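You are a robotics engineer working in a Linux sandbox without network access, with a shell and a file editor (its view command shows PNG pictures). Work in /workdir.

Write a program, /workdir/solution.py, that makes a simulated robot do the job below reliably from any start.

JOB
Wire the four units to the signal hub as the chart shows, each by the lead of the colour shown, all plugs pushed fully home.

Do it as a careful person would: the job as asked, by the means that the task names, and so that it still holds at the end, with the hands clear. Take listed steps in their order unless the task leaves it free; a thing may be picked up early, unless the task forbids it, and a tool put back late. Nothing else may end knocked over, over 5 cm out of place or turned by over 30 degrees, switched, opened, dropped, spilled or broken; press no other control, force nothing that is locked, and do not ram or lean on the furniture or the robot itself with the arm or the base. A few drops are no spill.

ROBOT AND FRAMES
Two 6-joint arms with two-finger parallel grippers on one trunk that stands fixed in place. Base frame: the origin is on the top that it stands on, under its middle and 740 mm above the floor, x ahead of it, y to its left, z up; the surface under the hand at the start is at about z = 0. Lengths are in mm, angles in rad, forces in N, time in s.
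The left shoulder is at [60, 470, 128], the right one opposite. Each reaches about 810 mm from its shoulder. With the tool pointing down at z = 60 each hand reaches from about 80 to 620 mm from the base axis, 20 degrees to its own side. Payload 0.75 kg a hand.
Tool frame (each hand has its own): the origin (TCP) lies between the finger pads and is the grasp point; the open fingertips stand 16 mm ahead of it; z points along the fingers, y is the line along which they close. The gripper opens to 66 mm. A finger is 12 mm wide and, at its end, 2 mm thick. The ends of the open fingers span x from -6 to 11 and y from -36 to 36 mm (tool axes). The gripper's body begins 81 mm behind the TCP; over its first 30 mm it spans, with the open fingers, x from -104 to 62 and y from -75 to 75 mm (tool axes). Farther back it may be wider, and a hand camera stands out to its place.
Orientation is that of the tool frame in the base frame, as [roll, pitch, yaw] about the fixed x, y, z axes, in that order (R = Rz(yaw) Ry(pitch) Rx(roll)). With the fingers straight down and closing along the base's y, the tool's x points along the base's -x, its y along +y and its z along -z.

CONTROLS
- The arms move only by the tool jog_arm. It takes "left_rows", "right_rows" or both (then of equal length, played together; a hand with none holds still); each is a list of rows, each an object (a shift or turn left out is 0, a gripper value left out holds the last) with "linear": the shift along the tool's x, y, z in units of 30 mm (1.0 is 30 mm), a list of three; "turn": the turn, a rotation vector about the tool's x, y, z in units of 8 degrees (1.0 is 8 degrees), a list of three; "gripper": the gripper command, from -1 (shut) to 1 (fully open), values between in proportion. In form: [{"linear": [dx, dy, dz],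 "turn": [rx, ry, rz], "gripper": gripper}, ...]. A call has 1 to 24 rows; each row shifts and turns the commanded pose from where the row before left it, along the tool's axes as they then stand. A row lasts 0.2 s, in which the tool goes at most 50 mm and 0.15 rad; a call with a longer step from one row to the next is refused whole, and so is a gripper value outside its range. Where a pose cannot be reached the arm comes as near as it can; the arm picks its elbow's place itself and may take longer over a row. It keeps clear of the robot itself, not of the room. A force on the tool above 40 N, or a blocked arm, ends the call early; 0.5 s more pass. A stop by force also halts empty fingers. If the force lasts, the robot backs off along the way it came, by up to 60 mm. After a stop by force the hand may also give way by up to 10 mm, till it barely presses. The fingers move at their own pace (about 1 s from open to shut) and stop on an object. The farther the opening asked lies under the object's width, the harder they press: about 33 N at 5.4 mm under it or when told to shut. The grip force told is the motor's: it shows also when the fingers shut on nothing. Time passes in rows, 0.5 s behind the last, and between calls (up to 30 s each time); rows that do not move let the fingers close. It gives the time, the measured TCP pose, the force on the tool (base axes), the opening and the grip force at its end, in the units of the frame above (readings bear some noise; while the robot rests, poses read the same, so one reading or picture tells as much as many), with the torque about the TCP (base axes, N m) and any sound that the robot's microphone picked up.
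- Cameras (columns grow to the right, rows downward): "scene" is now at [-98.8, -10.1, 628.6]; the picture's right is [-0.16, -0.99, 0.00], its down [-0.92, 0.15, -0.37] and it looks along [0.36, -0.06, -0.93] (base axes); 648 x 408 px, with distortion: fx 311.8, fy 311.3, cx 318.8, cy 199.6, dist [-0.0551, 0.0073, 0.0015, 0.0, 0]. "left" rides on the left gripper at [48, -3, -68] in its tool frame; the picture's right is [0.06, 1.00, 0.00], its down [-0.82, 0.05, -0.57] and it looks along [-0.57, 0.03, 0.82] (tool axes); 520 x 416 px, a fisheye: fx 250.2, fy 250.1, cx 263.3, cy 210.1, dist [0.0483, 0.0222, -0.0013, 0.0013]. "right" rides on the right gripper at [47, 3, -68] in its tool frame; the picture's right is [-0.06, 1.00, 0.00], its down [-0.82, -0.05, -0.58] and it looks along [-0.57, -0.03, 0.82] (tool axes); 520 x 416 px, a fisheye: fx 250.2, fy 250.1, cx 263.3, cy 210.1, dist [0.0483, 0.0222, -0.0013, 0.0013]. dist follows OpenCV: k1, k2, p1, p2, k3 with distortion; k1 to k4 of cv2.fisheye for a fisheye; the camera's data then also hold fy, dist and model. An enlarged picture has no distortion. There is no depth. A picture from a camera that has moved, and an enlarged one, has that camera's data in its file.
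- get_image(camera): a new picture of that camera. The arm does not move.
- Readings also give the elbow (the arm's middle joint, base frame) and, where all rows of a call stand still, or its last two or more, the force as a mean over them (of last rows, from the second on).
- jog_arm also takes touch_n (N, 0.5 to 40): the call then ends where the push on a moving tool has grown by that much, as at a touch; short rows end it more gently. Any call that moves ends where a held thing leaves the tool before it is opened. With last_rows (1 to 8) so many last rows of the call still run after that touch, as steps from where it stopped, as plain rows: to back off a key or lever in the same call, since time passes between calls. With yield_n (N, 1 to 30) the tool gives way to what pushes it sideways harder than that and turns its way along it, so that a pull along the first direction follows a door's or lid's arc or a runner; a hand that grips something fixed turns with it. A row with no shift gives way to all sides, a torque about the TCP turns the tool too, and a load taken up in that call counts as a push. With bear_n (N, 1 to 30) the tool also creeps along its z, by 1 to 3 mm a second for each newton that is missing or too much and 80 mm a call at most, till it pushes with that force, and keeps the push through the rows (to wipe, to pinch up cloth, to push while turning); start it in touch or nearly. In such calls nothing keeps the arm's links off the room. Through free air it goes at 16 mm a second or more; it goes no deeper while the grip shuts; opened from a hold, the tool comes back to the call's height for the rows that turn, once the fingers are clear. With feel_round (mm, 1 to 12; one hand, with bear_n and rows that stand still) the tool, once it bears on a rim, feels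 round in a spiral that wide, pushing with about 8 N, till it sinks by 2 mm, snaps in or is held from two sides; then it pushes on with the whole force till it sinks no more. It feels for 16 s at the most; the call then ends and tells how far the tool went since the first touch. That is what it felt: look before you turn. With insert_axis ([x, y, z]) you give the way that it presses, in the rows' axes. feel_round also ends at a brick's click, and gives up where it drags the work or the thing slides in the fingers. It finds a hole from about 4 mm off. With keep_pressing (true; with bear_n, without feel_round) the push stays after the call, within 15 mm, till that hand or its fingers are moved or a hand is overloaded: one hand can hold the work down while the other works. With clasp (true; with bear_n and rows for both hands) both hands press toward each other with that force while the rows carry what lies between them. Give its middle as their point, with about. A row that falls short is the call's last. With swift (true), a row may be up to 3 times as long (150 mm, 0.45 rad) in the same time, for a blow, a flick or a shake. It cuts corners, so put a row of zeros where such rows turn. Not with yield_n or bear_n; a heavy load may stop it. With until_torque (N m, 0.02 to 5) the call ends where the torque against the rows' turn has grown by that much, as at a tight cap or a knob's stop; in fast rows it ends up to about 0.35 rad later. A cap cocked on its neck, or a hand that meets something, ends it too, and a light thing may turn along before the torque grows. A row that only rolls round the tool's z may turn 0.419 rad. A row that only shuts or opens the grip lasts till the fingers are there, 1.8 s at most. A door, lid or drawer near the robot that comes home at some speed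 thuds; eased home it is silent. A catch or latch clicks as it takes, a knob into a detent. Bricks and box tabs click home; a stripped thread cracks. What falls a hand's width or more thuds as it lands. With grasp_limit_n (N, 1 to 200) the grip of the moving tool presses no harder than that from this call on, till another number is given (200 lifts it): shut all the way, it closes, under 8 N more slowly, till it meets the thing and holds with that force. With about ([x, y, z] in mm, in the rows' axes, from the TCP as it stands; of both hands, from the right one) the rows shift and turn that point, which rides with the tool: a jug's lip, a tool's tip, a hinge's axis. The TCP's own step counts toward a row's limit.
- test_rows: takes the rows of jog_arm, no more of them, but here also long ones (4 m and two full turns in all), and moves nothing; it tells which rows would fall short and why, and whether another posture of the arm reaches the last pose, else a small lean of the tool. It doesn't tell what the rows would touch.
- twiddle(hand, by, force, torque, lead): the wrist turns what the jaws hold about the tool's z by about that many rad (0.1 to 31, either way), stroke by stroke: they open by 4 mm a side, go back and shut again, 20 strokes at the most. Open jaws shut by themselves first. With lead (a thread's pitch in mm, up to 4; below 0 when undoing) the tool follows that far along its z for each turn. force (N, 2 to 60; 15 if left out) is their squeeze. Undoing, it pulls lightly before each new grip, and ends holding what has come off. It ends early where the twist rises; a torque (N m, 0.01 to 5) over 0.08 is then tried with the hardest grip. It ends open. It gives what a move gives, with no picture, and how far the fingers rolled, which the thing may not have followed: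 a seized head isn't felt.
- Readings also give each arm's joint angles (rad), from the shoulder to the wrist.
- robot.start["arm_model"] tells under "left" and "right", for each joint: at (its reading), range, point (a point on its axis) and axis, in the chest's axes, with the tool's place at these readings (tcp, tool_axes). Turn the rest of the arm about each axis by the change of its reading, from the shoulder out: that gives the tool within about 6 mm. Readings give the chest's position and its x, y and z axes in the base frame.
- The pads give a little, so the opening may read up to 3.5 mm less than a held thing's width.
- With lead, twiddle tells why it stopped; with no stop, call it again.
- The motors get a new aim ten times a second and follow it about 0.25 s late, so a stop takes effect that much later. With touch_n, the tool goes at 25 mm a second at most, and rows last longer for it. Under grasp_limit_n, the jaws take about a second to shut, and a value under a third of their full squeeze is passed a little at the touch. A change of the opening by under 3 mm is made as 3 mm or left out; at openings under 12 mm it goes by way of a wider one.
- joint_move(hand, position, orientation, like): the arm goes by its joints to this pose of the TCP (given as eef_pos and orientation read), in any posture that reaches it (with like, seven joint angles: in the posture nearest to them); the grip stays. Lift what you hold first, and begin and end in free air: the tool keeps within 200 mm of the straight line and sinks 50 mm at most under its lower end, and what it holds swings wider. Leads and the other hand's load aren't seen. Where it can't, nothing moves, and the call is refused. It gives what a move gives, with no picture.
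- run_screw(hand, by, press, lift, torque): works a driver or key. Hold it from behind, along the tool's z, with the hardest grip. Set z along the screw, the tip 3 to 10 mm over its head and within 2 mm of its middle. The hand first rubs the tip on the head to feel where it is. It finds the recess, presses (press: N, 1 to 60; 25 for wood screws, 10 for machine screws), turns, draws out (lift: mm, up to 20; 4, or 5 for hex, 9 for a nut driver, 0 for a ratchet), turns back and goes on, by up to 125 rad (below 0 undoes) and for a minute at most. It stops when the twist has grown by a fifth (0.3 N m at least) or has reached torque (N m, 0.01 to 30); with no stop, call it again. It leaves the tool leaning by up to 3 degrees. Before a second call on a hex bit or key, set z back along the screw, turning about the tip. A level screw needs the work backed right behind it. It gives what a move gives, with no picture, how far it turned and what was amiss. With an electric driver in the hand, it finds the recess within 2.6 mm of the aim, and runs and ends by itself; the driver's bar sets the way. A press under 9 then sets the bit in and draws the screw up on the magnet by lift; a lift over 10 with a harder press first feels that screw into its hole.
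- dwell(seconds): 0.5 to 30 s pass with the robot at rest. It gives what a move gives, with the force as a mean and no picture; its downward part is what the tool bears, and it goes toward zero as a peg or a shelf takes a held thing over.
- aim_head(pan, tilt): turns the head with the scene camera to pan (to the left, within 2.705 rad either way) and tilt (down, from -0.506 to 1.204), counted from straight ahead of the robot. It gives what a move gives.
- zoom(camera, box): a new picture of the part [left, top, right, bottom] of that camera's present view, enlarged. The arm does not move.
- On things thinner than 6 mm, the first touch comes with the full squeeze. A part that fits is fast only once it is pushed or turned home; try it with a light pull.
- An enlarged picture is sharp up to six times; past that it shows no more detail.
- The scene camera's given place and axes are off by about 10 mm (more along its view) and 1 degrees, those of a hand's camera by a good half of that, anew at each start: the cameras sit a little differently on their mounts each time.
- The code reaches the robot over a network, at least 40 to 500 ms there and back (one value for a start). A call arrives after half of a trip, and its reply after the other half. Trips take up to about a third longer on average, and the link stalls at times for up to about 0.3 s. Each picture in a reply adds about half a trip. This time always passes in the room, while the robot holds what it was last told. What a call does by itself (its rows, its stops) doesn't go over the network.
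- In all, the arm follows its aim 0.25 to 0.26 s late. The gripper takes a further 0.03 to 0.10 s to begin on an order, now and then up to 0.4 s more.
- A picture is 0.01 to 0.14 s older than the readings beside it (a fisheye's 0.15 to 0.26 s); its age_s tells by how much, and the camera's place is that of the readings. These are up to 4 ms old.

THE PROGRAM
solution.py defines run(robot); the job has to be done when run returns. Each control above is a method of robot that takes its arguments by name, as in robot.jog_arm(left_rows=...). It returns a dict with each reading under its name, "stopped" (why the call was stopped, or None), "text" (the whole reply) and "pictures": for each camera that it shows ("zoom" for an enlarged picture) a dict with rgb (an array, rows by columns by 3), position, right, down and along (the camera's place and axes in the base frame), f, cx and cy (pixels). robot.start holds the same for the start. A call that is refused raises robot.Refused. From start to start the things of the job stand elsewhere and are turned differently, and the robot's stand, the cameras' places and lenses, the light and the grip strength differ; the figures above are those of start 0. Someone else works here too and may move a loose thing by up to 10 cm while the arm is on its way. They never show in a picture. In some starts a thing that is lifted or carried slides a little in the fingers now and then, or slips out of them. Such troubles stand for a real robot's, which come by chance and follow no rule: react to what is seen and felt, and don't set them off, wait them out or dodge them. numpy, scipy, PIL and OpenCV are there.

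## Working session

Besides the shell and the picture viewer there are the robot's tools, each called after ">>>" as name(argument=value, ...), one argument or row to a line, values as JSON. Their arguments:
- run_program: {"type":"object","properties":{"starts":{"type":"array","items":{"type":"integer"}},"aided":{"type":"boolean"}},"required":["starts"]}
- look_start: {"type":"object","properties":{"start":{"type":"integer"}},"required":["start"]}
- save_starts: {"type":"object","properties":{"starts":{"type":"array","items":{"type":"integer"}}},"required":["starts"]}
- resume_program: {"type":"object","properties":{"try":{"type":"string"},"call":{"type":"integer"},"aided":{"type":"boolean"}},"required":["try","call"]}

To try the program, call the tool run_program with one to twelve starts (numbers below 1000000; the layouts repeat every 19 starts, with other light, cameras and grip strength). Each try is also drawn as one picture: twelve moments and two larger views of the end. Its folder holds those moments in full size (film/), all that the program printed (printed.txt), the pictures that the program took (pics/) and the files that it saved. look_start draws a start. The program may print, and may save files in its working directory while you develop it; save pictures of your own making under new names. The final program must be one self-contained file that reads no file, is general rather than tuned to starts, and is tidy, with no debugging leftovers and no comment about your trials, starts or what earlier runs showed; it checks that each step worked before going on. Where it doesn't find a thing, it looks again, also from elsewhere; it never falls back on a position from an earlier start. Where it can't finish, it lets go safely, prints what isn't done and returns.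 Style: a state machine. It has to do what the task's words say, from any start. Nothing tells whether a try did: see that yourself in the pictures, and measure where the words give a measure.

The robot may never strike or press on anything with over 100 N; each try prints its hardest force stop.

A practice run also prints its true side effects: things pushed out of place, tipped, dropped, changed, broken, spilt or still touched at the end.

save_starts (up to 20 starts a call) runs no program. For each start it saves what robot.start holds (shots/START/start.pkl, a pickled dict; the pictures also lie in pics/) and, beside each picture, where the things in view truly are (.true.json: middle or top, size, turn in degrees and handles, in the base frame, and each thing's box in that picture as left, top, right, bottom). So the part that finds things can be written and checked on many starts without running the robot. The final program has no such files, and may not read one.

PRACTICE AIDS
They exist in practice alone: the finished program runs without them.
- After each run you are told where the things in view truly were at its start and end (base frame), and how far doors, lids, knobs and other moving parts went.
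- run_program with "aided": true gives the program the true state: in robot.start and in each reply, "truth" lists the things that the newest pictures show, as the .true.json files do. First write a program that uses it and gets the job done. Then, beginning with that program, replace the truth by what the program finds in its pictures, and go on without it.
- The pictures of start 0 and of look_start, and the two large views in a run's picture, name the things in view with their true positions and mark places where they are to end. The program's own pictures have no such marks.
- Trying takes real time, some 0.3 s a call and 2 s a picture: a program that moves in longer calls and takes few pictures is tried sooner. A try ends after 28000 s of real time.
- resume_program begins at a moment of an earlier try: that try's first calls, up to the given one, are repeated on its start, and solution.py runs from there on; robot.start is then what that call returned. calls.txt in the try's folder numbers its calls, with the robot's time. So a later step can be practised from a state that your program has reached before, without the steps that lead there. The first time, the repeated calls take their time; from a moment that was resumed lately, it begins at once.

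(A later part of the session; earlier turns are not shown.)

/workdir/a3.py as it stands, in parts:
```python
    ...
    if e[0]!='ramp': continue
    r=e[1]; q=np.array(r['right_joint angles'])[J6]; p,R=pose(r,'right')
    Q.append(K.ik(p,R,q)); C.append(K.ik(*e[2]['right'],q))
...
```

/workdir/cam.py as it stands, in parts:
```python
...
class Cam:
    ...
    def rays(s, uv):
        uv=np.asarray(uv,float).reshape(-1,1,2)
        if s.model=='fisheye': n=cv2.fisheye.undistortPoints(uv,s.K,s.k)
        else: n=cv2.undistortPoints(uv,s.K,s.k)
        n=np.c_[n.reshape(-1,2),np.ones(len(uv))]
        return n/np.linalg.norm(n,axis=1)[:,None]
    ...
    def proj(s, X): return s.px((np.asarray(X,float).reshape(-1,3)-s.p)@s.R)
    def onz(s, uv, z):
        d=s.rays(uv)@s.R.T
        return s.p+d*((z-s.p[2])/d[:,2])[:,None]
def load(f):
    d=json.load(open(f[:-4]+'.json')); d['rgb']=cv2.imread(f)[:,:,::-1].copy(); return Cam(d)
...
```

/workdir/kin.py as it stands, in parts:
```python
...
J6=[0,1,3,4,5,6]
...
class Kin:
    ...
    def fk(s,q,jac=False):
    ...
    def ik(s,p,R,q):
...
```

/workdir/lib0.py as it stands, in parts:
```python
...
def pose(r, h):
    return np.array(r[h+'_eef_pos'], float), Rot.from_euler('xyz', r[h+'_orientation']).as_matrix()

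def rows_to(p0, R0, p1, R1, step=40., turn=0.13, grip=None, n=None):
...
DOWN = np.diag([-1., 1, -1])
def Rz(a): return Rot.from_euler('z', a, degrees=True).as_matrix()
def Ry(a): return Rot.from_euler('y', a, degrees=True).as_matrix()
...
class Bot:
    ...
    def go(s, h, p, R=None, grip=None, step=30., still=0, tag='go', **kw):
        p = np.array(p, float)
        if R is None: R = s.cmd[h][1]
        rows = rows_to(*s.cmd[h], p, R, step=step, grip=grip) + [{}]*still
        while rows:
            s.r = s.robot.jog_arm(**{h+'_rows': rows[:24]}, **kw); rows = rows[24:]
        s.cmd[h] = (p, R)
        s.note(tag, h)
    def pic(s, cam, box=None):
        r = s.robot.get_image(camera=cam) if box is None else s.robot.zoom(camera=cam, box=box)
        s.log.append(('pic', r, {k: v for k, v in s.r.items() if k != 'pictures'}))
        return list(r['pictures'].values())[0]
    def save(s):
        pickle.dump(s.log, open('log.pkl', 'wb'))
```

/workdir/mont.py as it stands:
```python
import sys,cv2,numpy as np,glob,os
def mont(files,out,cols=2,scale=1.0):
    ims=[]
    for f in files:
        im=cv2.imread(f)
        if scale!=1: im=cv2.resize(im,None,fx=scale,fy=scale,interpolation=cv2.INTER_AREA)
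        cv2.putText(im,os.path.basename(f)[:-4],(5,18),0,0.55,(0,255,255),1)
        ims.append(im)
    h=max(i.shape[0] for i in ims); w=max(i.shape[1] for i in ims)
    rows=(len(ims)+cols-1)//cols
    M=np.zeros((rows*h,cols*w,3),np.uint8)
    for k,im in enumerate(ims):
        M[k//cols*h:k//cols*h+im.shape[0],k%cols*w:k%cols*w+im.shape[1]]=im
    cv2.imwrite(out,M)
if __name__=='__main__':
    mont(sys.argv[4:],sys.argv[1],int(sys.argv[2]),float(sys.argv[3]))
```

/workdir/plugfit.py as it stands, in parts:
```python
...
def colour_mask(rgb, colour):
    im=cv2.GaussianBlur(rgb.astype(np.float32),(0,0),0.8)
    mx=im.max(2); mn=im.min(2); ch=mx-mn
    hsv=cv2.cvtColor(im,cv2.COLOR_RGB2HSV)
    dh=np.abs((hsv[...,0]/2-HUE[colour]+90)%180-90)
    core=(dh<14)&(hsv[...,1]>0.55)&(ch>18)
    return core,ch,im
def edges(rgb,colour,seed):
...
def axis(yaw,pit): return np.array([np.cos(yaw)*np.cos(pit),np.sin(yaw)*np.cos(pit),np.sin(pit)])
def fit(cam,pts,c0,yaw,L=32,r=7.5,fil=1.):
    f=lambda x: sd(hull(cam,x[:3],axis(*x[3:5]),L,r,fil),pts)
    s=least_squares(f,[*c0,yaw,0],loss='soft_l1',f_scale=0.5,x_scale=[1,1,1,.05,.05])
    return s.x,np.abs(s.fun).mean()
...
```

View /workdir/tmp/m.png

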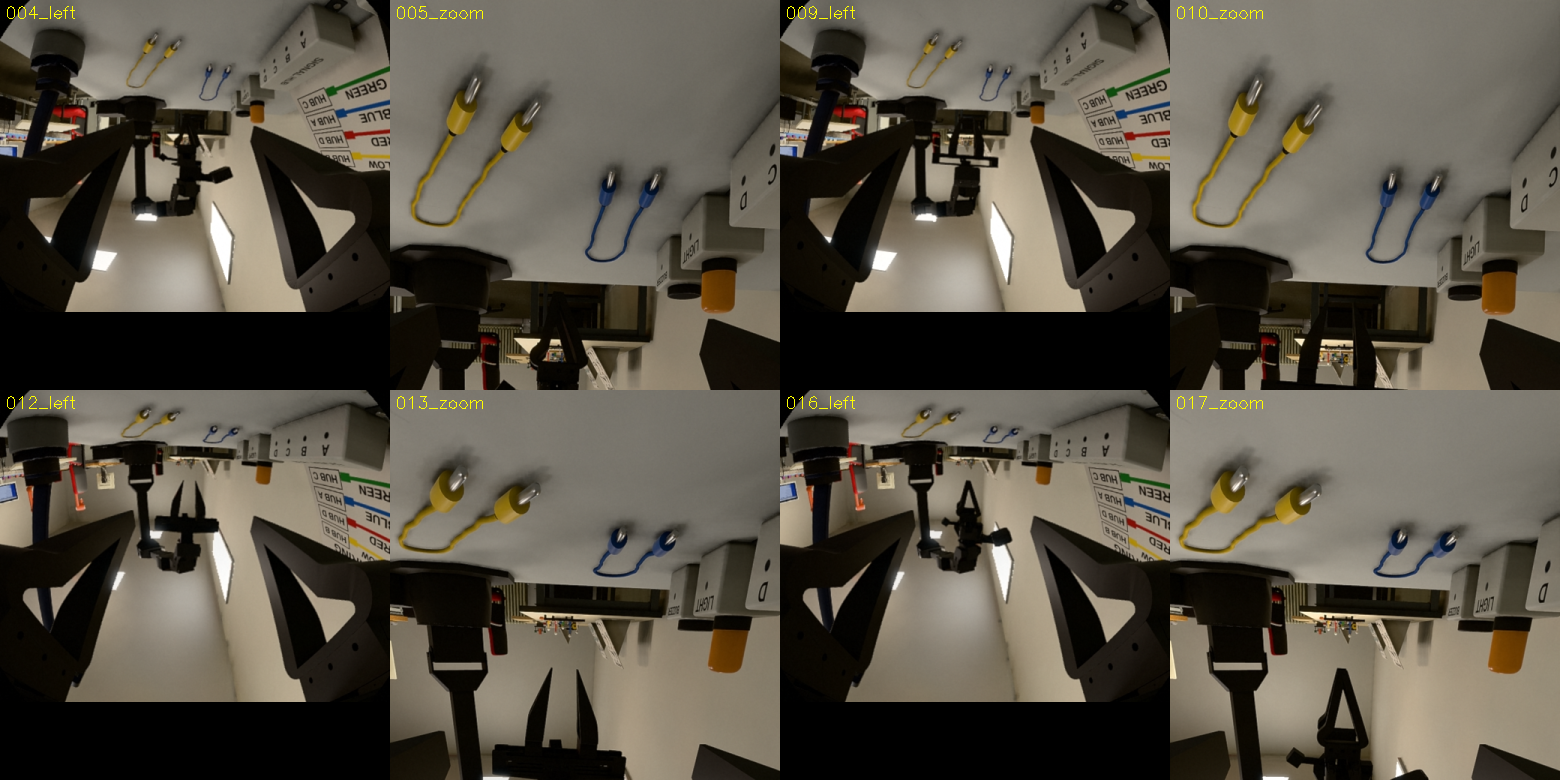

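```bash
cd /workdir; python3 -c "
from cam import *
out=[]
for f in ('012_left','016_left','013_zoom','017_zoom'):
    c=load('runs/007_start1/pics/'+f+'.png')
    X,Z=np.meshgrid(np.arange(-130,130,.7),np.arange(200,-40,-.7))
    P=np.c_[250.7+X.ravel(),np.full(X.size,-149.2),137.4+Z.ravel()]
    uv=c.proj(P).reshape(*X.shape,2).astype(np.float32)
    im=cv2.convertScaleAbs(cv2.remap(c.rgb,uv[...,0],uv[...,1],cv2.INTER_CUBIC),alpha=2)
    for x in range(-120,130,20): cv2.line(im,(int((x+130)/.7),0),(int((x+130)/.7),999),(0,200,255) if x else (255,0,0),1)
    for z in range(-20,200,20): cv2.line(im,(0,int((200-z)/.7)),(999,int((200-z)/.7)),(0,200,255) if z else (255,0,0),1)
    out.append(im)
cv2.imwrite('tmp/m.png',np.hstack(out)[:,:,::-1])
a=load('runs/004_start1/pics/003_right.png');b=load('runs/004_start1/pics/018_right.png');z=load('runs/003_start1/pics/009_zoom.png');z2=load('runs/003_start1/pics/007_zoom.png');z3=load('runs/003_start1/pics/005_zoom.png')
def onx(c,uv,x):
    d=c.rays(uv)@c.R.T; return c.p+d*((x-c.p[0])/d[:,0])[:,None]
print('hub top front edge',onx(z,[(187,88),(472,94)],406),'top back',z.onz([(193,27),(468,31)],55))
print('lamp top',onx(z2,[(275,325)],436),'gate',onx(z3,[(133,295),(284,298)],441))
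print('light front',onx(z,[(553,97),(553,150)],402), z.onz([(557,37)],60))
"
```

```text
hub top front edge [[406.   114.2   71.84]
 [406.   -79.56  65.51]] top back [[478.18 118.    55.  ]
 [474.18 -81.52  55.  ]]
lamp top [[ 436.   -183.27  121.92]] gate [[441.   251.57 133.41]
 [441.   192.   131.76]]
light front [[ 402.   -134.23   67.09]
 [ 402.   -143.18    7.93]] [[ 463.61 -144.17   60.  ]]
```

View /workdir/tmp/m.png

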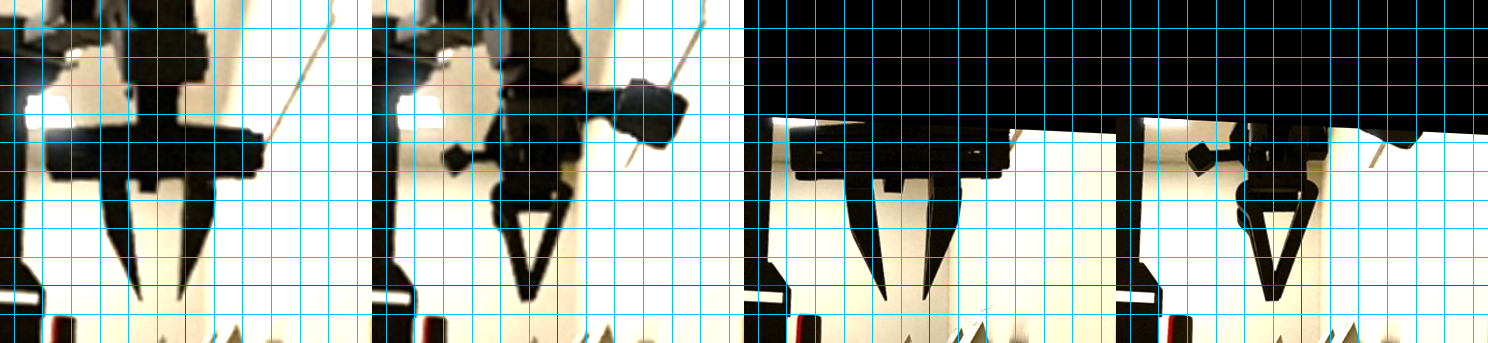

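```bash
cd /workdir; cat > exp_lib.py <<'EOF'
import numpy as np, cv2, pickle
from scipy.optimize import least_squares
EOF
sed -n '/^class Cam/,/^def load/p' cam.py | head -n -1 >> exp_lib.py
sed -n '/^HUE/,/^if __name__/p' plugfit.py | head -n -1 >> exp_lib.py
cat >> exp_lib.py <<'EOF'
np.set_printoptions(precision=1, suppress=True, linewidth=170)
def tips(cam, p, R, w):
    g=cv2.GaussianBlur(cam.rgb.astype(np.float32).mean(2),(0,0),0.7)
    m=(g<0.45*np.percentile(g,75)).astype(np.uint8)
    n,lab=cv2.connectedComponents(m)
    out=[]
    for s in(-1,1):
        q=cam.proj(p+R@[3,s*(w/2+12),-15])[0].round().astype(int)
        e=cam.proj(p+R@[6,s*w/2,16])[0]
        ys,xs=np.nonzero(m); k=np.hypot(xs-e[0],ys-e[1])<0.16*cam.f
        xs,ys=xs[k],ys[k]; i=np.argmax(-s*xs*0.7-ys)
        out.append([xs[i]-s*.5,ys[i]-.5])
    d=cam.rays(out)@cam.R.T@R
    A=np.zeros((3,3));bb=np.zeros(3)
    for s,di in zip((-1,1),d):
        P=np.eye(3)-np.outer(di,di); A+=P; bb+=P@[6,s*w/2,16]
    return np.linalg.solve(A,bb), R.T@(cam.p-p), out
class Bot2(Bot):
    def __init__(s,robot,start=None):
        super().__init__(robot); st=start or robot.start
        s.K={h:Kin(st,h) for h in('left','right')}; s.off={'left':np.zeros(3),'right':np.zeros(3)}
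    def q(s,h): return s.K[h].ik(*pose(s.r,h),np.array(s.r[h+'_joint angles'])[J6])
    def settle(s,h,p,R,tol=0.7,n=8):
        K=s.K[h]; p=np.array(p,float)
        for i in range(n):
            pm,Rm=pose(s.r,h); q=s.q(h)
            if np.linalg.norm(pm-p)<tol and Rot.from_matrix(Rm@R.T).magnitude()<0.012: break
            qt=K.ik(p,R,q); qc=K.ik(*s.cmd[h],q); e=qt-q; lag=qc-q
            reach=np.hypot(p[0]-60,abs(p[1]-(470 if h=='left' else -470)))
            if e[1]>0.002: lag[1]=max(lag[1],0.008)
            if e[1]<-0.002: lag[1]=min(lag[1],-0.008-0.013*np.clip((reach-330)/200,0,1.3))
            pc,Rc=K.fk(qt+lag)
            s.r=s.robot.jog_arm(**{h+'_rows':rows_to(*s.cmd[h],pc,Rc,step=20)}); s.cmd[h]=(pc,Rc)
        pm,Rm=pose(s.r,h); print('settle',i,pm,pm-p)
    def look(s,h,box=None):
        s.r=s.robot.dwell(seconds=0.5)
        c=Cam(s.pic(h,box)); c.p=c.p+pose(s.r,h)[1]@s.off[h]; return c
def find_plug(cam,colour,c0,yaw):
    core,ch,im=colour_mask(cam.rgb,colour)
    dt=cv2.distanceTransform(core.astype(np.uint8),cv2.DIST_L2,3)
    e=cam.proj(c0)[0]; rad=7.5*cam.f/np.linalg.norm(c0-cam.p)
    ys,xs=np.nonzero(dt>0.6*rad); i=np.argmin(np.hypot(xs-e[0],ys-e[1]))
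    p,n,o,m=edges(cam.rgb,colour,(xs[i],ys[i]))
    ok=(o>24)&(p.min(1)>3)&(p[:,0]<m.shape[1]-4)&(p[:,1]<m.shape[0]-4)
    d=cam.rays(p.mean(0))[0]@cam.R.T
    return fit(cam,p[ok],cam.p+d*np.linalg.norm(c0-cam.p),yaw,fil=0.5)
EOF
cat lib0.py kin.py exp_lib.py > solution.py; cat >> solution.py <<'EOF'
def run(robot):
    b = Bot2(robot); h='right'
    b.go('left', [280,330,260], DOWN)
    T = Ry(-22) @ DOWN
    b.go(h, [250,-250,200], DOWN)
    b.go(h, [250,-250,200], Ry(20)@DOWN)
    c=b.look(h,[160,100,370,230]); t,t0,px=tips(c,*pose(b.r,h),b.r['right_width']); print('cam',t,t0,px); b.off[h]=t-t0
    c0=np.array([300,-142,7.5]); yaw=np.pi/2
    for up,back in((45,15),(22,3),(22,3)):
        R=Rz(np.degrees(yaw))@T; a=axis(yaw,0)
        tgt=c0+[0,0,10.5+up]-a*(back+4)
        b.go(h,tgt,R,grip=-1+2*30/66); b.settle(h,tgt,R,1.5)
        c=b.look(h,[153,20,373,240]); x,e=find_plug(c,'blue',c0,yaw); print('plug',x[:3],np.degrees(x[3:]),e)
        c0=x[:3]; yaw=x[3]
    R=Rz(np.degrees(yaw))@T; a=axis(yaw,0); tgt=c0+[0,0,10.5]-a*4
    b.settle(h,tgt+[0,0,8],R); b.settle(h,tgt,R,n=3)
    c=b.look(h,[183,70,343,230]); x,e=find_plug(c,'blue',c0,yaw); print('plug',x[:3],np.degrees(x[3:]),e)
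    b.go(h,b.cmd[h][0],grip=-1,still=4)
    def inhand():
        c=b.look(h,[198,100,328,230]); p,R=pose(b.r,h); a=R@T.T@[1,0,0]
        x,e=find_plug(c,'blue',p+R@[0,0,11],np.arctan2(a[1],a[0])); print('held',R.T@(x[:3]-p),np.degrees(np.arcsin(T@R.T@axis(*x[3:])))[1:],e)
    inhand()
    b.go(h,tgt+[0,0,40]); inhand()
    b.go(h,[310,-186,42],T); b.settle(h,[310,-186,42],T); inhand(); b.pic(h)
    print([t for t in b.r['truth'] if 'blue' in t['name']])
    b.save()
EOF
```

```text
(no output)
```

>>> run_program(
  starts=[1],
  aided=true,
)

```text
start 1: the program ran to its end; ended at 42 s after 48 calls; force stops 0; side effects: tr blue lead a is still touched; picture: runs/008_start1/film.png
truly, at the start (base frame, mm): yellow jack lead middle [127.0, -172.0, 3.0]; yellow jack plug middle [179.0, -20.0, 8.0], turned -16.0 degrees; yellow jack plug middle [218.0, -40.0, 8.0], turned -21.0 degrees; red jack lead middle [207.0, 310.0, 3.0]; red jack plug middle [164.0, 154.0, 8.0], turned 169.0 degrees; red jack plug middle [208.0, 149.0, 8.0], turned -3.0 degrees; blue jack lead middle [323.0, -293.0, 3.0]; blue jack plug middle [300.0, -134.0, 8.0], turned 174.0 degrees; blue jack plug middle [344.0, -134.0, 8.0], turned 158.0 degrees; green jack lead middle [313.0, 345.0, 3.0]; green jack plug middle [330.0, 185.0, 8.0], turned -178.0 degrees; green jack plug middle [373.0, 196.0, 8.0], turned 17.0 degrees; wiring chart middle [595.0, 71.0, 133.0], turned -91.0 degrees
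truly, at the end (base frame, mm): yellow jack lead middle [127.0, -172.0, 3.0]; yellow jack plug middle [179.0, -20.0, 8.0], turned -16.0 degrees; yellow jack plug middle [218.0, -40.0, 8.0], turned -21.0 degrees; red jack lead middle [207.0, 310.0, 3.0]; red jack plug middle [164.0, 154.0, 8.0], turned 169.0 degrees; red jack plug middle [208.0, 149.0, 8.0], turned -3.0 degrees; blue jack lead middle [243.0, -266.0, 7.0]; blue jack plug middle [318.0, -180.0, 31.0], turned 56.0 degrees; blue jack plug middle [347.0, -134.0, 8.0], turned -13.0 degrees; green jack lead middle [313.0, 345.0, 3.0]; green jack plug middle [330.0, 185.0, 8.0], turned -178.0 degrees; green jack plug middle [373.0, 196.0, 8.0], turned 17.0 degrees; wiring chart middle [595.0, 71.0, 133.0], turned -91.0 degrees; output hub middle [300.0, 625.0, 25.0], turned -90.0 degrees; large bearing middle [215.0, 670.0, 5.0], turned 180.0 degrees
go t 1.6 p [280.7 330.4 261.6] err [0.7 0.4 1.6] [-0.1  0.3  0.3] F [5.2, -4.5, 4.4] w 65.9 0.1 
go t 3.1 p [ 251.2 -247.3  200.6] err [1.2 2.7 0.6] [-0.2  0.3  0.1] F [5.0, 5.6, 3.5] w 65.9 0.1 
go t 4.3 p [ 249.  -251.8  199.3] err [-1.  -1.8 -0.7] [ 0.2 -0.5 -0.1] F [-6.0, -3.9, -3.5] w 65.9 0.1 
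cam [ 45.9   3.5 -76. ] [ 46.4   3.2 -69.1] [[np.float64(66.5), np.float64(272.5)], [np.float64(437.5), np.float64(245.5)]]
go t 8.8 p [ 301.3 -159.1   67.7] err [1.3 1.9 4.7] [ 0.1 -0.5  0.2] F [0.9, 0.5, 4.4] w 30.0 0.1 
settle 1 [ 299.8 -160.4   62.5] [-0.2  0.6 -0.5]
plug [ 301.6 -139.1    8.7] [93.   4.7] 0.30097678632518493
go t 11.6 p [ 300.4 -149.    41.5] err [-1.6 -2.9  0.3] [-0.2 -0.1 -0. ] F [-4.9, -5.7, 1.4] w 30.0 0.1 
settle 1 [ 302.4 -145.4   41.3] [0.4 0.7 0.1]
plug [ 302.1 -140.3    8.8] [92.8  4.3] 0.2632864446593161
go t 14.3 p [ 302.6 -144.5   41.6] err [0.2 2.7 0.3] [ 0.2 -0.1  0.4] F [1.9, 2.5, -0.7] w 30.0 0.1 
settle 1 [ 303.  -146.6   40.3] [ 0.6  0.6 -1. ]
plug [ 301.9 -140.5    9.4] [92.7  3.2] 0.304475783288175
settle 7 [ 302.4 -143.8   28.5] [0.3 0.7 0.6]
settle 2 [ 301.5 -144.8   20.5] [-0.6 -0.3  0.6]
plug [ 302.3 -140.7    8.9] [92.5  4.3] 0.27015221521396476
go t 28.0 p [ 300.2 -143.5   20.7] err [-0.5  3.3  7.1] [ 0.6 -0.4  0.2] F [-4.87, -6.29, 13.05] w 13.4 33.5 
held [ 2.  -0.7 10.9] [0.9 3. ] 1.365094558968592
go t 30.2 p [ 298.5 -145.7   52.5] err [-3.6 -1.2 -7.4] [-0.7  0.5  0.2] F [-0.3, 0.9, -6.5] w 13.4 33.5 
held [ 1.9 -0.8 11.2] [0.8 3.1] 1.1488721170199294
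go t 34.6 p [ 309.8 -188.2   43.3] err [-0.2 -2.2  1.3] [ 0.1 -0.2  0. ] F [-1.7, -5.6, -1.0] w 13.4 33.3 
settle 7 [ 310.5 -186.2   40.7] [ 0.5 -0.2 -1.3]
held [10.2 -0.1 -5.1] [  3.4 -14. ] 21.906808390811108
[{'name': 'blue jack lead', 'centre': [243.0, -266.0, 7.0], 'corners': [[214.0, -366.0, 2.0], [335.0, -167.0, 8.0], [253.0, -182.0, 25.0], [184.0, -349.0, 2.0]], 'top_z': 30.0}, {'name': 'blue jack plug', 'centre': [318.0, -180.0, 31.0], 'size': [15.0, 15.0, 74.0], 'yaw': 56.0, 'tilt': 93, 'foot_top_z': [21.0, 41.0]}, {'name': 'blue jack plug', 'centre': [347.0, -134.0, 8.0], 'size': [15.0, 15.0, 74.0], 'yaw': -13.0, 'tilt': 90, 'foot_top_z': [0.0, 15.0]}]
```

```bash
cd /workdir; cat runs/008_start1/printed.txt | head -24;  python3 mont.py tmp/m.png 3 0.85 $(ls runs/008_start1/pics/*.png | grep -v 000_ )
```

```text
go t 1.6 p [280.7 330.4 261.6] err [0.7 0.4 1.6] [-0.1  0.3  0.3] F [5.2, -4.5, 4.4] w 65.9 0.1 
go t 3.1 p [ 251.2 -247.3  200.6] err [1.2 2.7 0.6] [-0.2  0.3  0.1] F [5.0, 5.6, 3.5] w 65.9 0.1 
go t 4.3 p [ 249.  -251.8  199.3] err [-1.  -1.8 -0.7] [ 0.2 -0.5 -0.1] F [-6.0, -3.9, -3.5] w 65.9 0.1 
cam [ 45.9   3.5 -76. ] [ 46.4   3.2 -69.1] [[np.float64(66.5), np.float64(272.5)], [np.float64(437.5), np.float64(245.5)]]
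go t 8.8 p [ 301.3 -159.1   67.7] err [1.3 1.9 4.7] [ 0.1 -0.5  0.2] F [0.9, 0.5, 4.4] w 30.0 0.1 
settle 1 [ 299.8 -160.4   62.5] [-0.2  0.6 -0.5]
plug [ 301.6 -139.1    8.7] [93.   4.7] 0.30097678632518493
go t 11.6 p [ 300.4 -149.    41.5] err [-1.6 -2.9  0.3] [-0.2 -0.1 -0. ] F [-4.9, -5.7, 1.4] w 30.0 0.1 
settle 1 [ 302.4 -145.4   41.3] [0.4 0.7 0.1]
plug [ 302.1 -140.3    8.8] [92.8  4.3] 0.2632864446593161
go t 14.3 p [ 302.6 -144.5   41.6] err [0.2 2.7 0.3] [ 0.2 -0.1  0.4] F [1.9, 2.5, -0.7] w 30.0 0.1 
settle 1 [ 303.  -146.6   40.3] [ 0.6  0.6 -1. ]
plug [ 301.9 -140.5    9.4] [92.7  3.2] 0.304475783288175
settle 7 [ 302.4 -143.8   28.5] [0.3 0.7 0.6]
settle 2 [ 301.5 -144.8   20.5] [-0.6 -0.3  0.6]
plug [ 302.3 -140.7    8.9] [92.5  4.3] 0.27015221521396476
go t 28.0 p [ 300.2 -143.5   20.7] err [-0.5  3.3  7.1] [ 0.6 -0.4  0.2] F [-4.87, -6.29, 13.05] w 13.4 33.5 
held [ 2.  -0.7 10.9] [0.9 3. ] 1.365094558968592
go t 30.2 p [ 298.5 -145.7   52.5] err [-3.6 -1.2 -7.4] [-0.7  0.5  0.2] F [-0.3, 0.9, -6.5] w 13.4 33.5 
held [ 1.9 -0.8 11.2] [0.8 3.1] 1.1488721170199294
go t 34.6 p [ 309.8 -188.2   43.3] err [-0.2 -2.2  1.3] [ 0.1 -0.2  0. ] F [-1.7, -5.6, -1.0] w 13.4 33.3 
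settle 7 [ 310.5 -186.2   40.7] [ 0.5 -0.2 -1.3]
held [10.2 -0.1 -5.1] [  3.4 -14. ] 21.906808390811108
[{'name': 'blue jack lead', 'centre': [243.0, -266.0, 7.0], 'corners': [[214.0, -366.0, 2.0], [335.0, -167.0, 8.0], [253.0, -182.0, 25.0], [184.0, -349.0, 2.0]], 'top_z': 30.0}, {'name': 'blue jack plug', 'centre': [318.0, -180.0, 31.0], 'size': [15.0, 15.0, 74.0], 'yaw': 56.0, 'tilt': 93, 'foot_top_z': [21.0, 41.0]}, {'name': 'blue jack plug', 'centre': [347.0, -134.0, 8.0], 'size': [15.0, 15.0, 74.0], 'yaw': -13.0, 'tilt': 90, 'foot_top_z': [0.0, 15.0]}]
```

View /workdir/tmp/m.png

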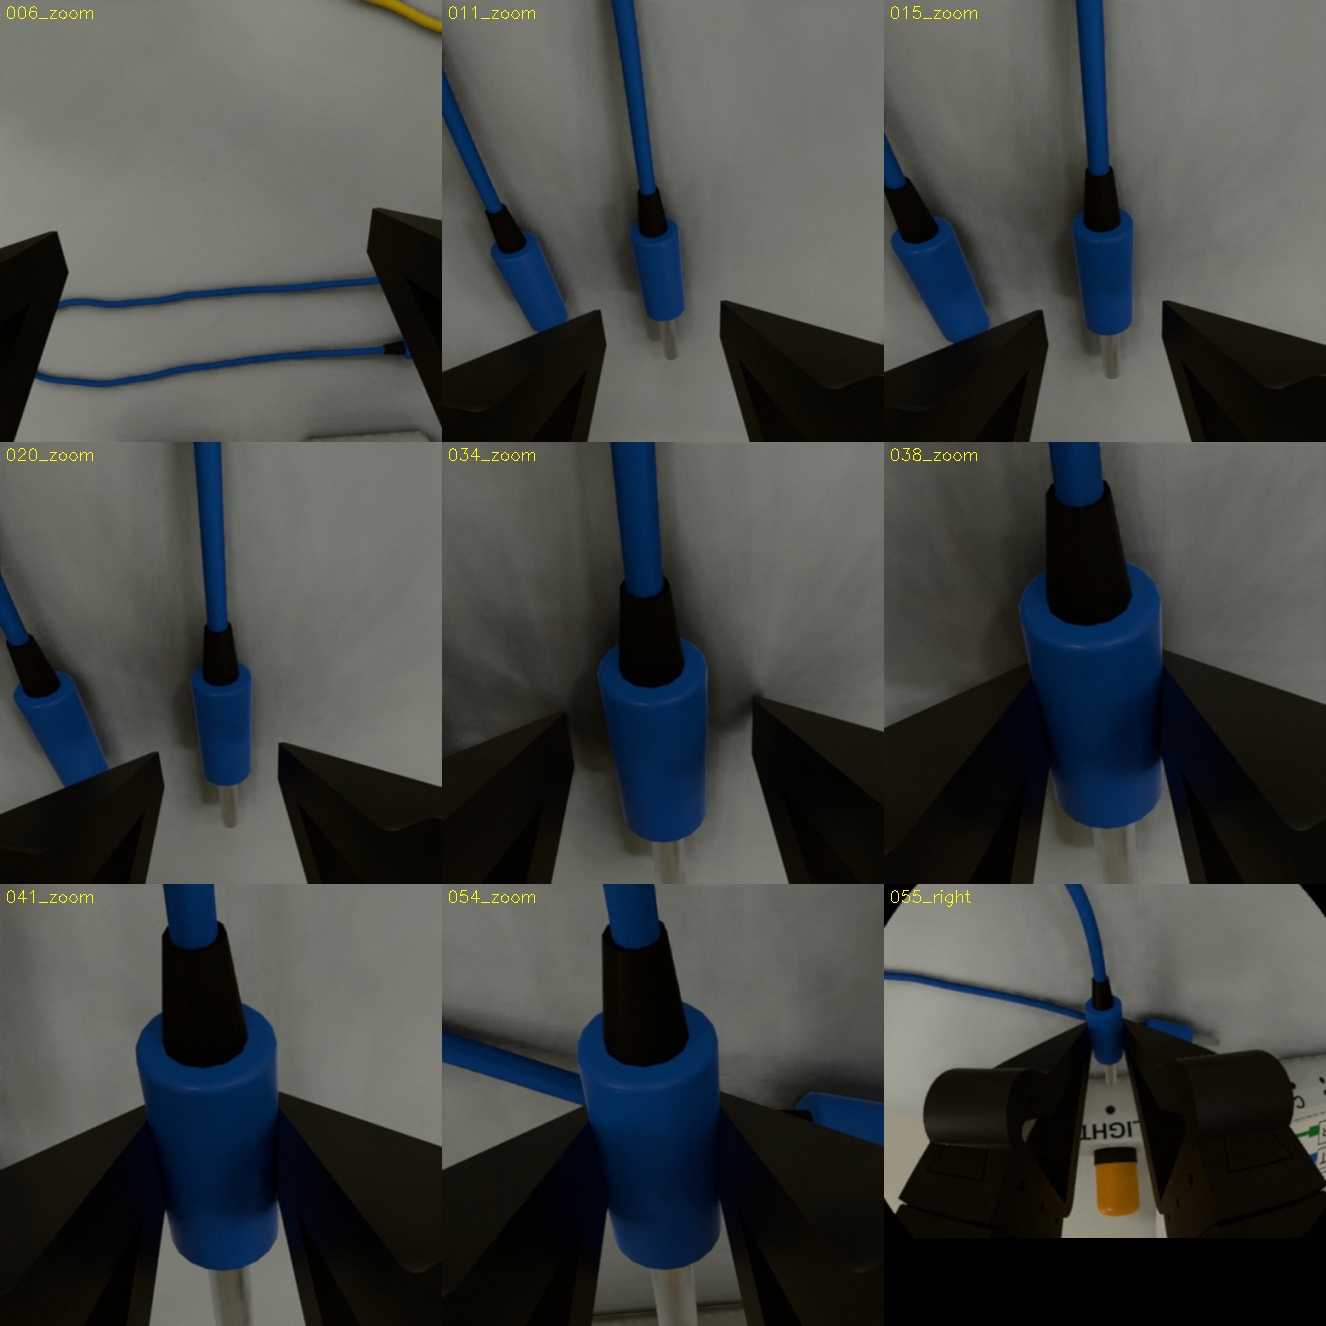

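```bash
cd /workdir; cat >> exp_lib.py <<'EOF'
def find_hole(cam, X):
    g=cv2.GaussianBlur(cam.rgb.astype(np.float32).mean(2),(0,0),1)
    e=cam.proj(X)[0]; rad=3.5*cam.f/np.linalg.norm(X-cam.p); k=int(rad*3)|1
    bg=cv2.morphologyEx(g,cv2.MORPH_CLOSE,np.ones((k,k)))
    best=None
    for c in cv2.findContours((g<0.45*bg).astype(np.uint8),cv2.RETR_EXTERNAL,cv2.CHAIN_APPROX_NONE)[0]:
        if len(c)<12: continue
        (u,v),(w,h),an=cv2.fitEllipse(c)
        if 0.6<max(w,h)/2/rad<1.5 and min(w,h)/max(w,h)>0.6 and abs(cv2.contourArea(c)/(np.pi*w*h/4)-1)<0.04:
            d=np.hypot(u-e[0],v-e[1])
            if best is None or d<best[0]: best=(d,u,v,w+1,h+1)
    return best
def tri(cams, uvs):
    A=np.zeros((3,3)); b=np.zeros(3)
    for c,uv in zip(cams,uvs):
        d=c.rays(uv)[0]@c.R.T; P=np.eye(3)-np.outer(d,d); A+=P; b+=P@c.p
    return np.linalg.solve(A,b)
EOF
sed -n '/^def run/,$p' solution.py | head -n -3 > exp_grasp.py
cat lib0.py kin.py exp_lib.py exp_grasp.py > solution.py; cat >> solution.py <<'EOF'
    X=np.array([402,-186,30.]); cams=[];uv=[]
    for p in ([310,-186,42],[330,-186,75],[340,-186,42]):
        b.go(h,p,T); c=b.look(h,[218,160,308,250]); hb=find_hole(c,X); print(hb); cams.append(c); uv.append(hb[1:3])
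    X=tri(cams,uv); print('hole',X)
    for c,u in zip(cams,uv): print(c.proj(X)-u, find_hole(c,X)[4]*((X-c.p)@c.R[:,2])/c.f)
    a=axis(np.radians(1),np.radians(3)); tip=T@[2,-.8,11]+46*a
    p=X-tip-[5,0,0]; b.settle(h,p,T); b.look(h,[228,160,298,230])
    for i in range(16):
        b.go(h,b.cmd[h][0]+[3,0,0]); print({k:v for k,v in b.r.items() if 'sound' in k or 'heard' in k})
        if i%3==2: b.look(h,[198,100,328,230])
    print(b.r['text'])
    b.go(h,b.cmd[h][0],grip=-1+2*28/66,still=3); b.look(h,[198,100,328,230])
    b.go(h,b.cmd[h][0]+[-25,0,60]); b.look(h,[163,20,363,220])
    b.go(h,[250,-330,200],DOWN); b.pic('scene',[350,110,458,178])
    b.save()
EOF
```

```text
(no output)
```

>>> run_program(
  starts=[1],
  aided=true,
)

```text
start 1: the program crashed; ended at 36 s after 39 calls; force stops 0; side effects: tr blue lead a is still touched; picture: runs/009_start1/film.png
truly, at the start (base frame, mm): yellow jack lead middle [127.0, -172.0, 3.0]; yellow jack plug middle [179.0, -20.0, 8.0], turned -16.0 degrees; yellow jack plug middle [218.0, -40.0, 8.0], turned -21.0 degrees; red jack lead middle [207.0, 310.0, 3.0]; red jack plug middle [164.0, 154.0, 8.0], turned 169.0 degrees; red jack plug middle [208.0, 149.0, 8.0], turned -3.0 degrees; blue jack lead middle [323.0, -293.0, 3.0]; blue jack plug middle [300.0, -134.0, 8.0], turned 174.0 degrees; blue jack plug middle [344.0, -134.0, 8.0], turned 158.0 degrees; green jack lead middle [313.0, 345.0, 3.0]; green jack plug middle [330.0, 185.0, 8.0], turned -178.0 degrees; green jack plug middle [373.0, 196.0, 8.0], turned 17.0 degrees; wiring chart middle [595.0, 71.0, 133.0], turned -91.0 degrees
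truly, at the end (base frame, mm): yellow jack lead middle [127.0, -172.0, 3.0]; yellow jack plug middle [179.0, -20.0, 8.0], turned -16.0 degrees; yellow jack plug middle [218.0, -40.0, 8.0], turned -21.0 degrees; red jack lead middle [207.0, 310.0, 3.0]; red jack plug middle [164.0, 154.0, 8.0], turned 169.0 degrees; red jack plug middle [208.0, 149.0, 8.0], turned -3.0 degrees; blue jack lead middle [240.0, -266.0, 7.0]; blue jack plug middle [316.0, -181.0, 35.0], turned 28.0 degrees; blue jack plug middle [348.0, -134.0, 8.0], turned -7.0 degrees; green jack lead middle [313.0, 345.0, 3.0]; green jack plug middle [330.0, 185.0, 8.0], turned -178.0 degrees; green jack plug middle [373.0, 196.0, 8.0], turned 17.0 degrees; wiring chart middle [595.0, 71.0, 133.0], turned -91.0 degrees; output hub middle [300.0, 625.0, 25.0], turned -90.0 degrees; large bearing middle [215.0, 670.0, 5.0], turned 180.0 degrees
go t 1.6 p [280.2 330.2 261.3] err [0.2 0.2 1.3] [-0.1  0.3  0.3] F [5.1, -4.5, 4.3] w 65.9 0.1 
go t 3.1 p [ 251.  -247.5  200.6] err [1.  2.5 0.6] [-0.2  0.3  0.1] F [5.5, 6.2, 3.0] w 65.9 0.1 
go t 4.3 p [ 248.8 -251.6  199.7] err [-1.2 -1.6 -0.3] [ 0.1 -0.7 -0.1] F [-5.8, -3.8, -3.5] w 65.9 0.1 
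cam [ 45.9   3.4 -76. ] [ 46.7   3.1 -69.4] [[np.float64(66.5), np.float64(272.5)], [np.float64(437.5), np.float64(245.5)]]
go t 8.8 p [ 301.7 -158.9   67.6] err [1.7 2.1 4.6] [ 0.3 -0.5  0. ] F [0.5, 1.1, 4.8] w 30.0 0.0 
settle 1 [ 299.5 -160.8   62.1] [-0.5  0.2 -0.9]
plug [ 301.4 -138.6    8.7] [93.   4.6] 0.28750534289436064
go t 11.6 p [ 299.8 -148.4   41.7] err [-2.  -2.8  0.5] [-0.1  0.1  0.2] F [-4.4, -5.7, 2.3] w 30.0 0.1 
settle 1 [ 302.2 -145.    41.5] [0.4 0.6 0.3]
plug [ 302.  -140.2    8.9] [92.8  4. ] 0.28471790335147373
go t 14.3 p [ 303.  -144.2   41.4] err [ 0.6  3.  -0. ] [ 0.2 -0.2  0. ] F [4.5, 4.3, 0.2] w 30.0 0.1 
settle 1 [ 303.3 -147.2   41. ] [ 0.9  0.  -0.4]
plug [ 302.  -139.8    9. ] [92.8  4.2] 0.20428509265619635
settle 7 [ 302.1 -144.3   26.9] [-0.1 -0.5 -0.6]
settle 2 [ 304.  -142.8   20.8] [1.8 1.  1.3]
plug [ 302.4 -140.2    8.4] [92.2  4.8] 0.3841341115656234
go t 28.2 p [ 300.4 -142.4   20.9] err [-0.3  2.2 -1.7] [-0.1 -0.1  0.3] F [3.93, 4.58, -0.49] w 13.4 32.5 
held [ 3.2 -0.8 10.8] [0.7 2.7] 1.0863426202387376
go t 30.4 p [ 298.8 -144.7   51.6] err [-3.4 -0.9 -7.9] [-0.7  0.5  0.3] F [-0.3, 0.6, -7.5] w 13.4 32.9 
held [ 3.3 -0.9 11. ] [0.8 2.9] 0.8780868526505472
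go t 34.9 p [ 309.7 -187.8   44. ] err [-0.3 -1.8  2. ] [ 0.2 -0.1 -0. ] F [-1.9, -5.4, -0.2] w 13.4 32.7 
None
Traceback (most recent call last):
  File "solution.py", line 228, in run
    b.go(h,p,T); c=b.look(h,[218,160,308,250]); hb=find_hole(c,X); print(hb); cams.append(c); uv.append(hb[1:3])
                                                                                                        ~~^^^^^
TypeError: 'NoneType' object is not subscriptable
```

```bash
cd /workdir; sed -n '20,85p' runs/009_start1/printed.txt | grep -v '^{}' | grep -v ^left;  python3 mont.py tmp/m.png 4 0.7 $(ls runs/009_start1/pics/*.png | tail -12 )
```

```text
held [ 3.3 -0.9 11. ] [0.8 2.9] 0.8780868526505472
go t 34.9 p [ 309.7 -187.8   44. ] err [-0.3 -1.8  2. ] [ 0.2 -0.1 -0. ] F [-1.9, -5.4, -0.2] w 13.4 32.7 
None
Traceback (most recent call last):
  File "solution.py", line 228, in run
    b.go(h,p,T); c=b.look(h,[218,160,308,250]); hb=find_hole(c,X); print(hb); cams.append(c); uv.append(hb[1:3])
                                                                                                        ~~^^^^^
TypeError: 'NoneType' object is not subscriptable
```

View /workdir/tmp/m.png

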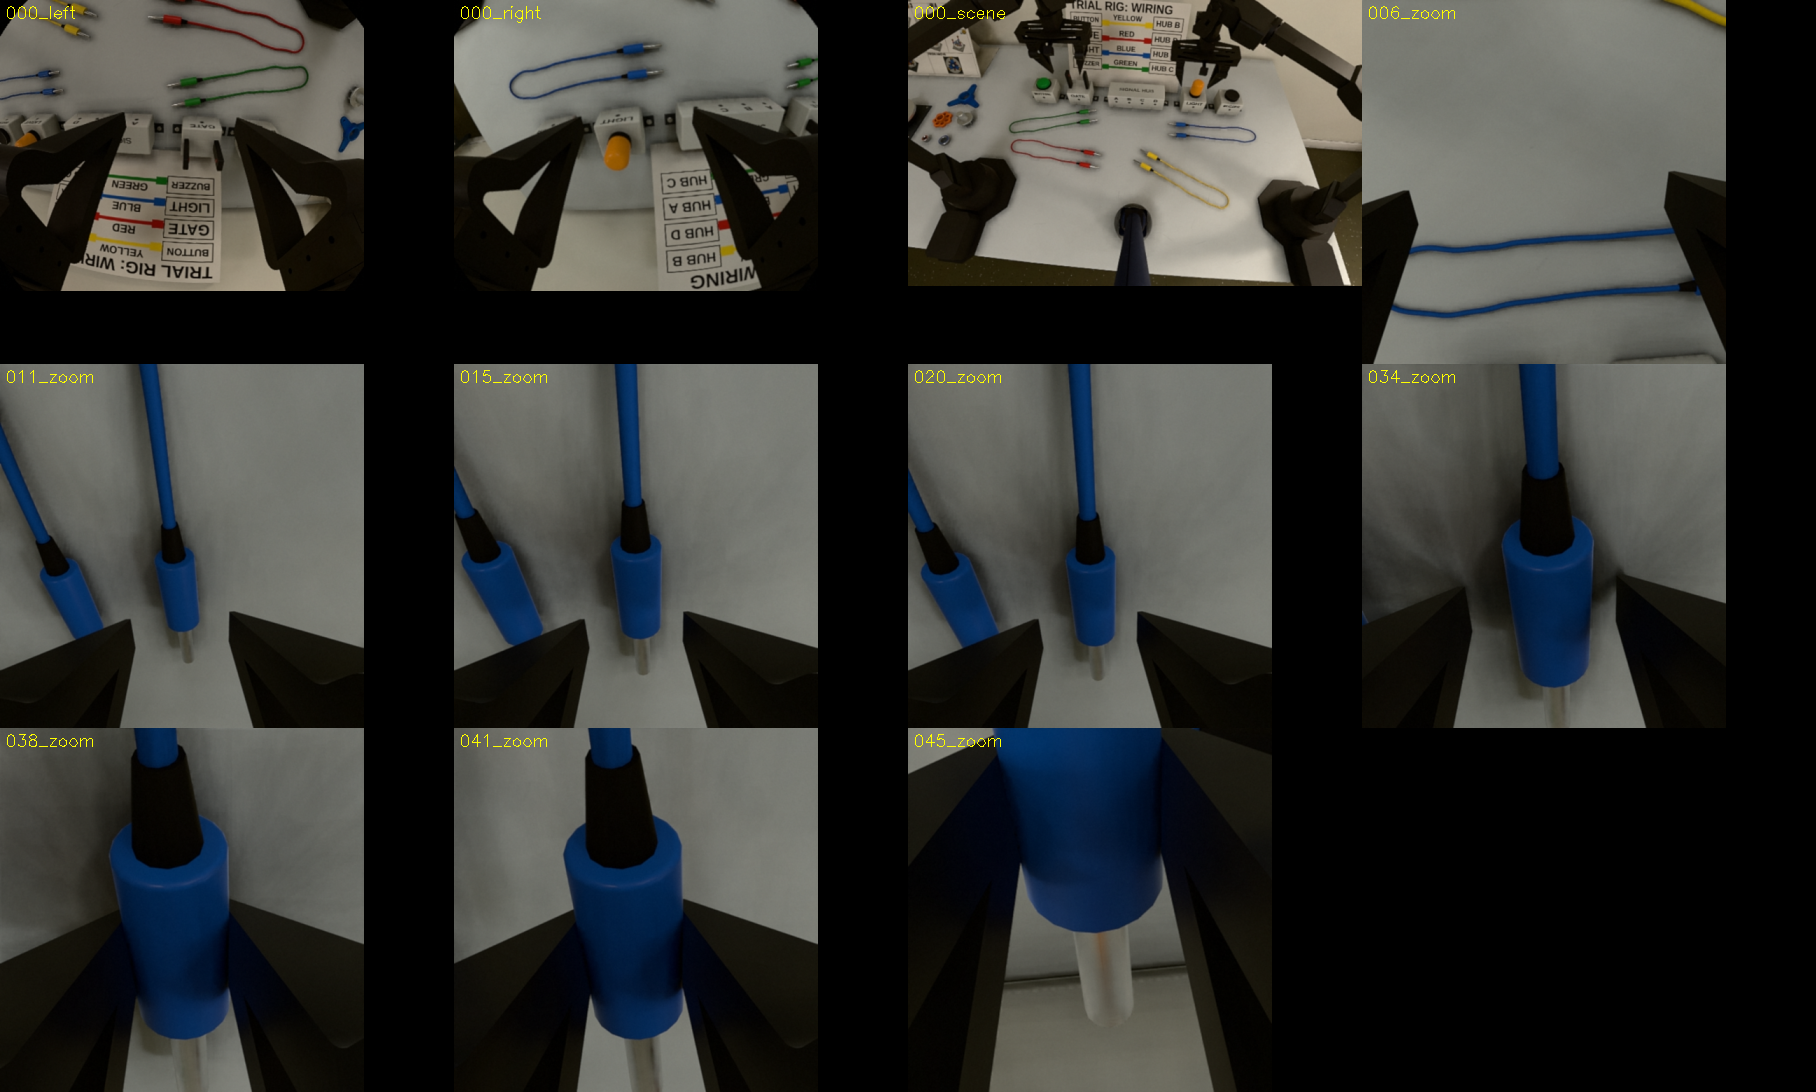

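```bash
cd /workdir; sed -i 's/(\[310,-186,42\],\[330,-186,75\],\[340,-186,42\])/([310,-186,45],[325,-186,28],[340,-186,42])/; s/\[218,160,308,250\]/[203,180,323,300]/; s/\[228,160,298,230\]/[223,180,303,260]/' solution.py; sed -i "s/print({k:v for k,v in b.r.items() if 'sound' in k or 'heard' in k})/print([l for l in b.r['text'].split('\\\\n') if not l.startswith(('left','right','chest','head ','time'))])/" solution.py; sed -i "/print(b.r\['text'\])/d" solution.py; tail -14 solution.py | head -3
```

```text
    X=np.array([402,-186,30.]); cams=[];uv=[]
    for p in ([310,-186,45],[325,-186,28],[340,-186,42]):
        b.go(h,p,T); c=b.look(h,[203,180,323,300]); hb=find_hole(c,X); print(hb); cams.append(c); uv.append(hb[1:3])
```

>>> run_program(
  starts=[1],
  aided=true,
)

```text
start 1: the program ran to its end; ended at 76 s after 94 calls; force stops 0; side effects: none; picture: runs/010_start1/film.png
truly, at the start (base frame, mm): yellow jack lead middle [127.0, -172.0, 3.0]; yellow jack plug middle [179.0, -20.0, 8.0], turned -16.0 degrees; yellow jack plug middle [218.0, -40.0, 8.0], turned -21.0 degrees; red jack lead middle [207.0, 310.0, 3.0]; red jack plug middle [164.0, 154.0, 8.0], turned 169.0 degrees; red jack plug middle [208.0, 149.0, 8.0], turned -3.0 degrees; blue jack lead middle [323.0, -293.0, 3.0]; blue jack plug middle [300.0, -134.0, 8.0], turned 174.0 degrees; blue jack plug middle [344.0, -134.0, 8.0], turned 158.0 degrees; green jack lead middle [313.0, 345.0, 3.0]; green jack plug middle [330.0, 185.0, 8.0], turned -178.0 degrees; green jack plug middle [373.0, 196.0, 8.0], turned 17.0 degrees; wiring chart middle [595.0, 71.0, 133.0], turned -91.0 degrees
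truly, at the end (base frame, mm): yellow jack lead middle [127.0, -172.0, 3.0]; yellow jack plug middle [179.0, -20.0, 8.0], turned -16.0 degrees; yellow jack plug middle [218.0, -40.0, 8.0], turned -21.0 degrees; red jack lead middle [207.0, 310.0, 3.0]; red jack plug middle [164.0, 154.0, 8.0], turned 169.0 degrees; red jack plug middle [208.0, 149.0, 8.0], turned -3.0 degrees; blue jack lead middle [251.0, -260.0, 4.0]; blue jack plug middle [366.0, -161.0, 8.0], turned -163.0 degrees; blue jack plug middle [350.0, -135.0, 8.0], turned 154.0 degrees; green jack lead middle [313.0, 345.0, 3.0]; green jack plug middle [330.0, 185.0, 8.0], turned -178.0 degrees; green jack plug middle [373.0, 196.0, 8.0], turned 17.0 degrees; output hub middle [300.0, 625.0, 25.0], turned -90.0 degrees; large bearing middle [215.0, 670.0, 5.0], turned 180.0 degrees; wiring chart middle [595.0, 71.0, 133.0], turned -91.0 degrees
9258)
go t 42.7 p [ 339.4 -186.5   41.5] err [-0.6 -0.5 -0.5] [ 0.1 -0.1  0.1] F [-4.0, -4.7, -1.3] w 13.6 32.8 
(np.float64(36.507106342728996), 258.9938659667969, 281.87542724609375, 46.33924102783203, 50.83713912963867)
hole [ 404.3 -188.7   33.3]
[[-1.2  2.2]] 7.312980669552146
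[[-1.2 -0.6]] 7.320111275773805
[[ 2.7 -1.9]] 7.284838749814971
settle 7 [ 350.3 -189.9   42.3] [-0.8 -1.2  0.5]
go t 51.9 p [ 350.7 -191.1   39.6] err [-2.   0.1  1.8] [ 0.2 -0.2  0.3] F [-4.5, -5.9, 1.6] w 13.6 33.7 
[]
go t 52.6 p [ 353.5 -192.5   38.5] err [-2.2 -1.3  0.7] [ 0.  -0.1  0.3] F [-4.9, -6.9, 0.7] w 13.6 33.1 
[]
go t 53.4 p [ 356.6 -191.2   38.9] err [-2.1 -0.   1.1] [ 0.2 -0.1  0.3] F [-4.8, -6.7, -0.5] w 13.6 33.5 
[]
go t 55.3 p [ 359.5 -191.6   39. ] err [-2.2 -0.4  1.2] [ 0.2 -0.1  0.3] F [-5.8, -5.4, -0.6] w 13.6 32.9 
[]
go t 56.0 p [ 361.1 -190.8   39.1] err [-3.6  0.4  1.3] [ 0.3 -0.   0.3] F [-8.7, -8.2, 1.6] w 13.6 33.3 
[]
go t 56.8 p [ 360.9 -189.4   37.7] err [-6.8  1.8 -0.1] [0.2 0.3 0.4] F [-9.7, -7.5, 1.6] w 13.6 33.2 
[]
go t 58.7 p [ 360.7 -188.5   37.1] err [-10.    2.7  -0.7] [0.2 0.6 0.3] F [-13.3, -10.3, 1.5] w 13.6 33.6 
[]
go t 59.5 p [ 361.1 -187.1   35.6] err [-12.6   4.1  -2.2] [0.1 0.8 0.6] F [-14.3, -10.3, 0.6] w 13.6 32.9 
[]
go t 60.2 p [ 361.2 -186.1   34.7] err [-15.5   5.1  -3.1] [0.  1.1 0.5] F [-17.0, -11.2, 1.2] w 13.6 33.1 
[]
go t 62.1 p [ 361.6 -185.1   34. ] err [-18.1   6.1  -3.8] [-0.1  1.3  0.4] F [-19.8, -10.9, 1.0] w 13.6 33.0 
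[]
go t 62.9 p [ 361.9 -184.5   31.8] err [-20.8   6.7  -6. ] [-0.2  1.6  0.5] F [-21.7, -12.0, 0.1] w 13.7 33.4 
[]
go t 63.6 p [ 362.2 -184.3   30.4] err [-23.5   6.9  -7.4] [-0.3  2.   0.5] F [-24.1, -12.7, 0.4] w 13.7 32.6 
[]
go t 65.5 p [ 362.9 -184.3   29.1] err [-25.8   6.9  -8.7] [-0.5  2.2  0.6] F [-24.4, -13.4, -0.8] w 13.6 33.2 
[]
go t 66.3 p [ 363.3 -183.9   27.2] err [-28.4   7.3 -10.6] [-0.5  2.5  0.3] F [-27.6, -13.6, -0.7] w 13.6 32.6 
[]
go t 67.0 p [ 364.4 -183.3   25.5] err [-30.3   7.9 -12.3] [-0.7  3.   0.1] F [-30.2, -16.3, -1.6] w 13.7 33.1 
[]
go t 69.0 p [ 364.7 -183.1   25. ] err [-33.    8.1 -12.8] [-0.8  3.3  0.2] F [-31.8, -17.1, -2.4] w 13.9 33.2 
[]
go t 70.5 p [ 395.7 -193.7   35.5] err [-2.  -2.5 -2.3] [-0.2  0.8 -0.2] F [-7.85, -5.84, -0.48] w 27.6 0.0 
go t 72.8 p [ 371.2 -193.1   89.7] err [-1.5 -1.9 -8.1] [-0.6  0.7  0.1] F [0.8, 0.6, -7.9] w 27.9 0.1 
go t 76.1 p [ 252.4 -328.1  198.5] err [ 2.4  1.9 -1.5] [ 0.5 -0.5 -0.1] F [4.4, 4.9, 1.6] w 27.9 0.1
```

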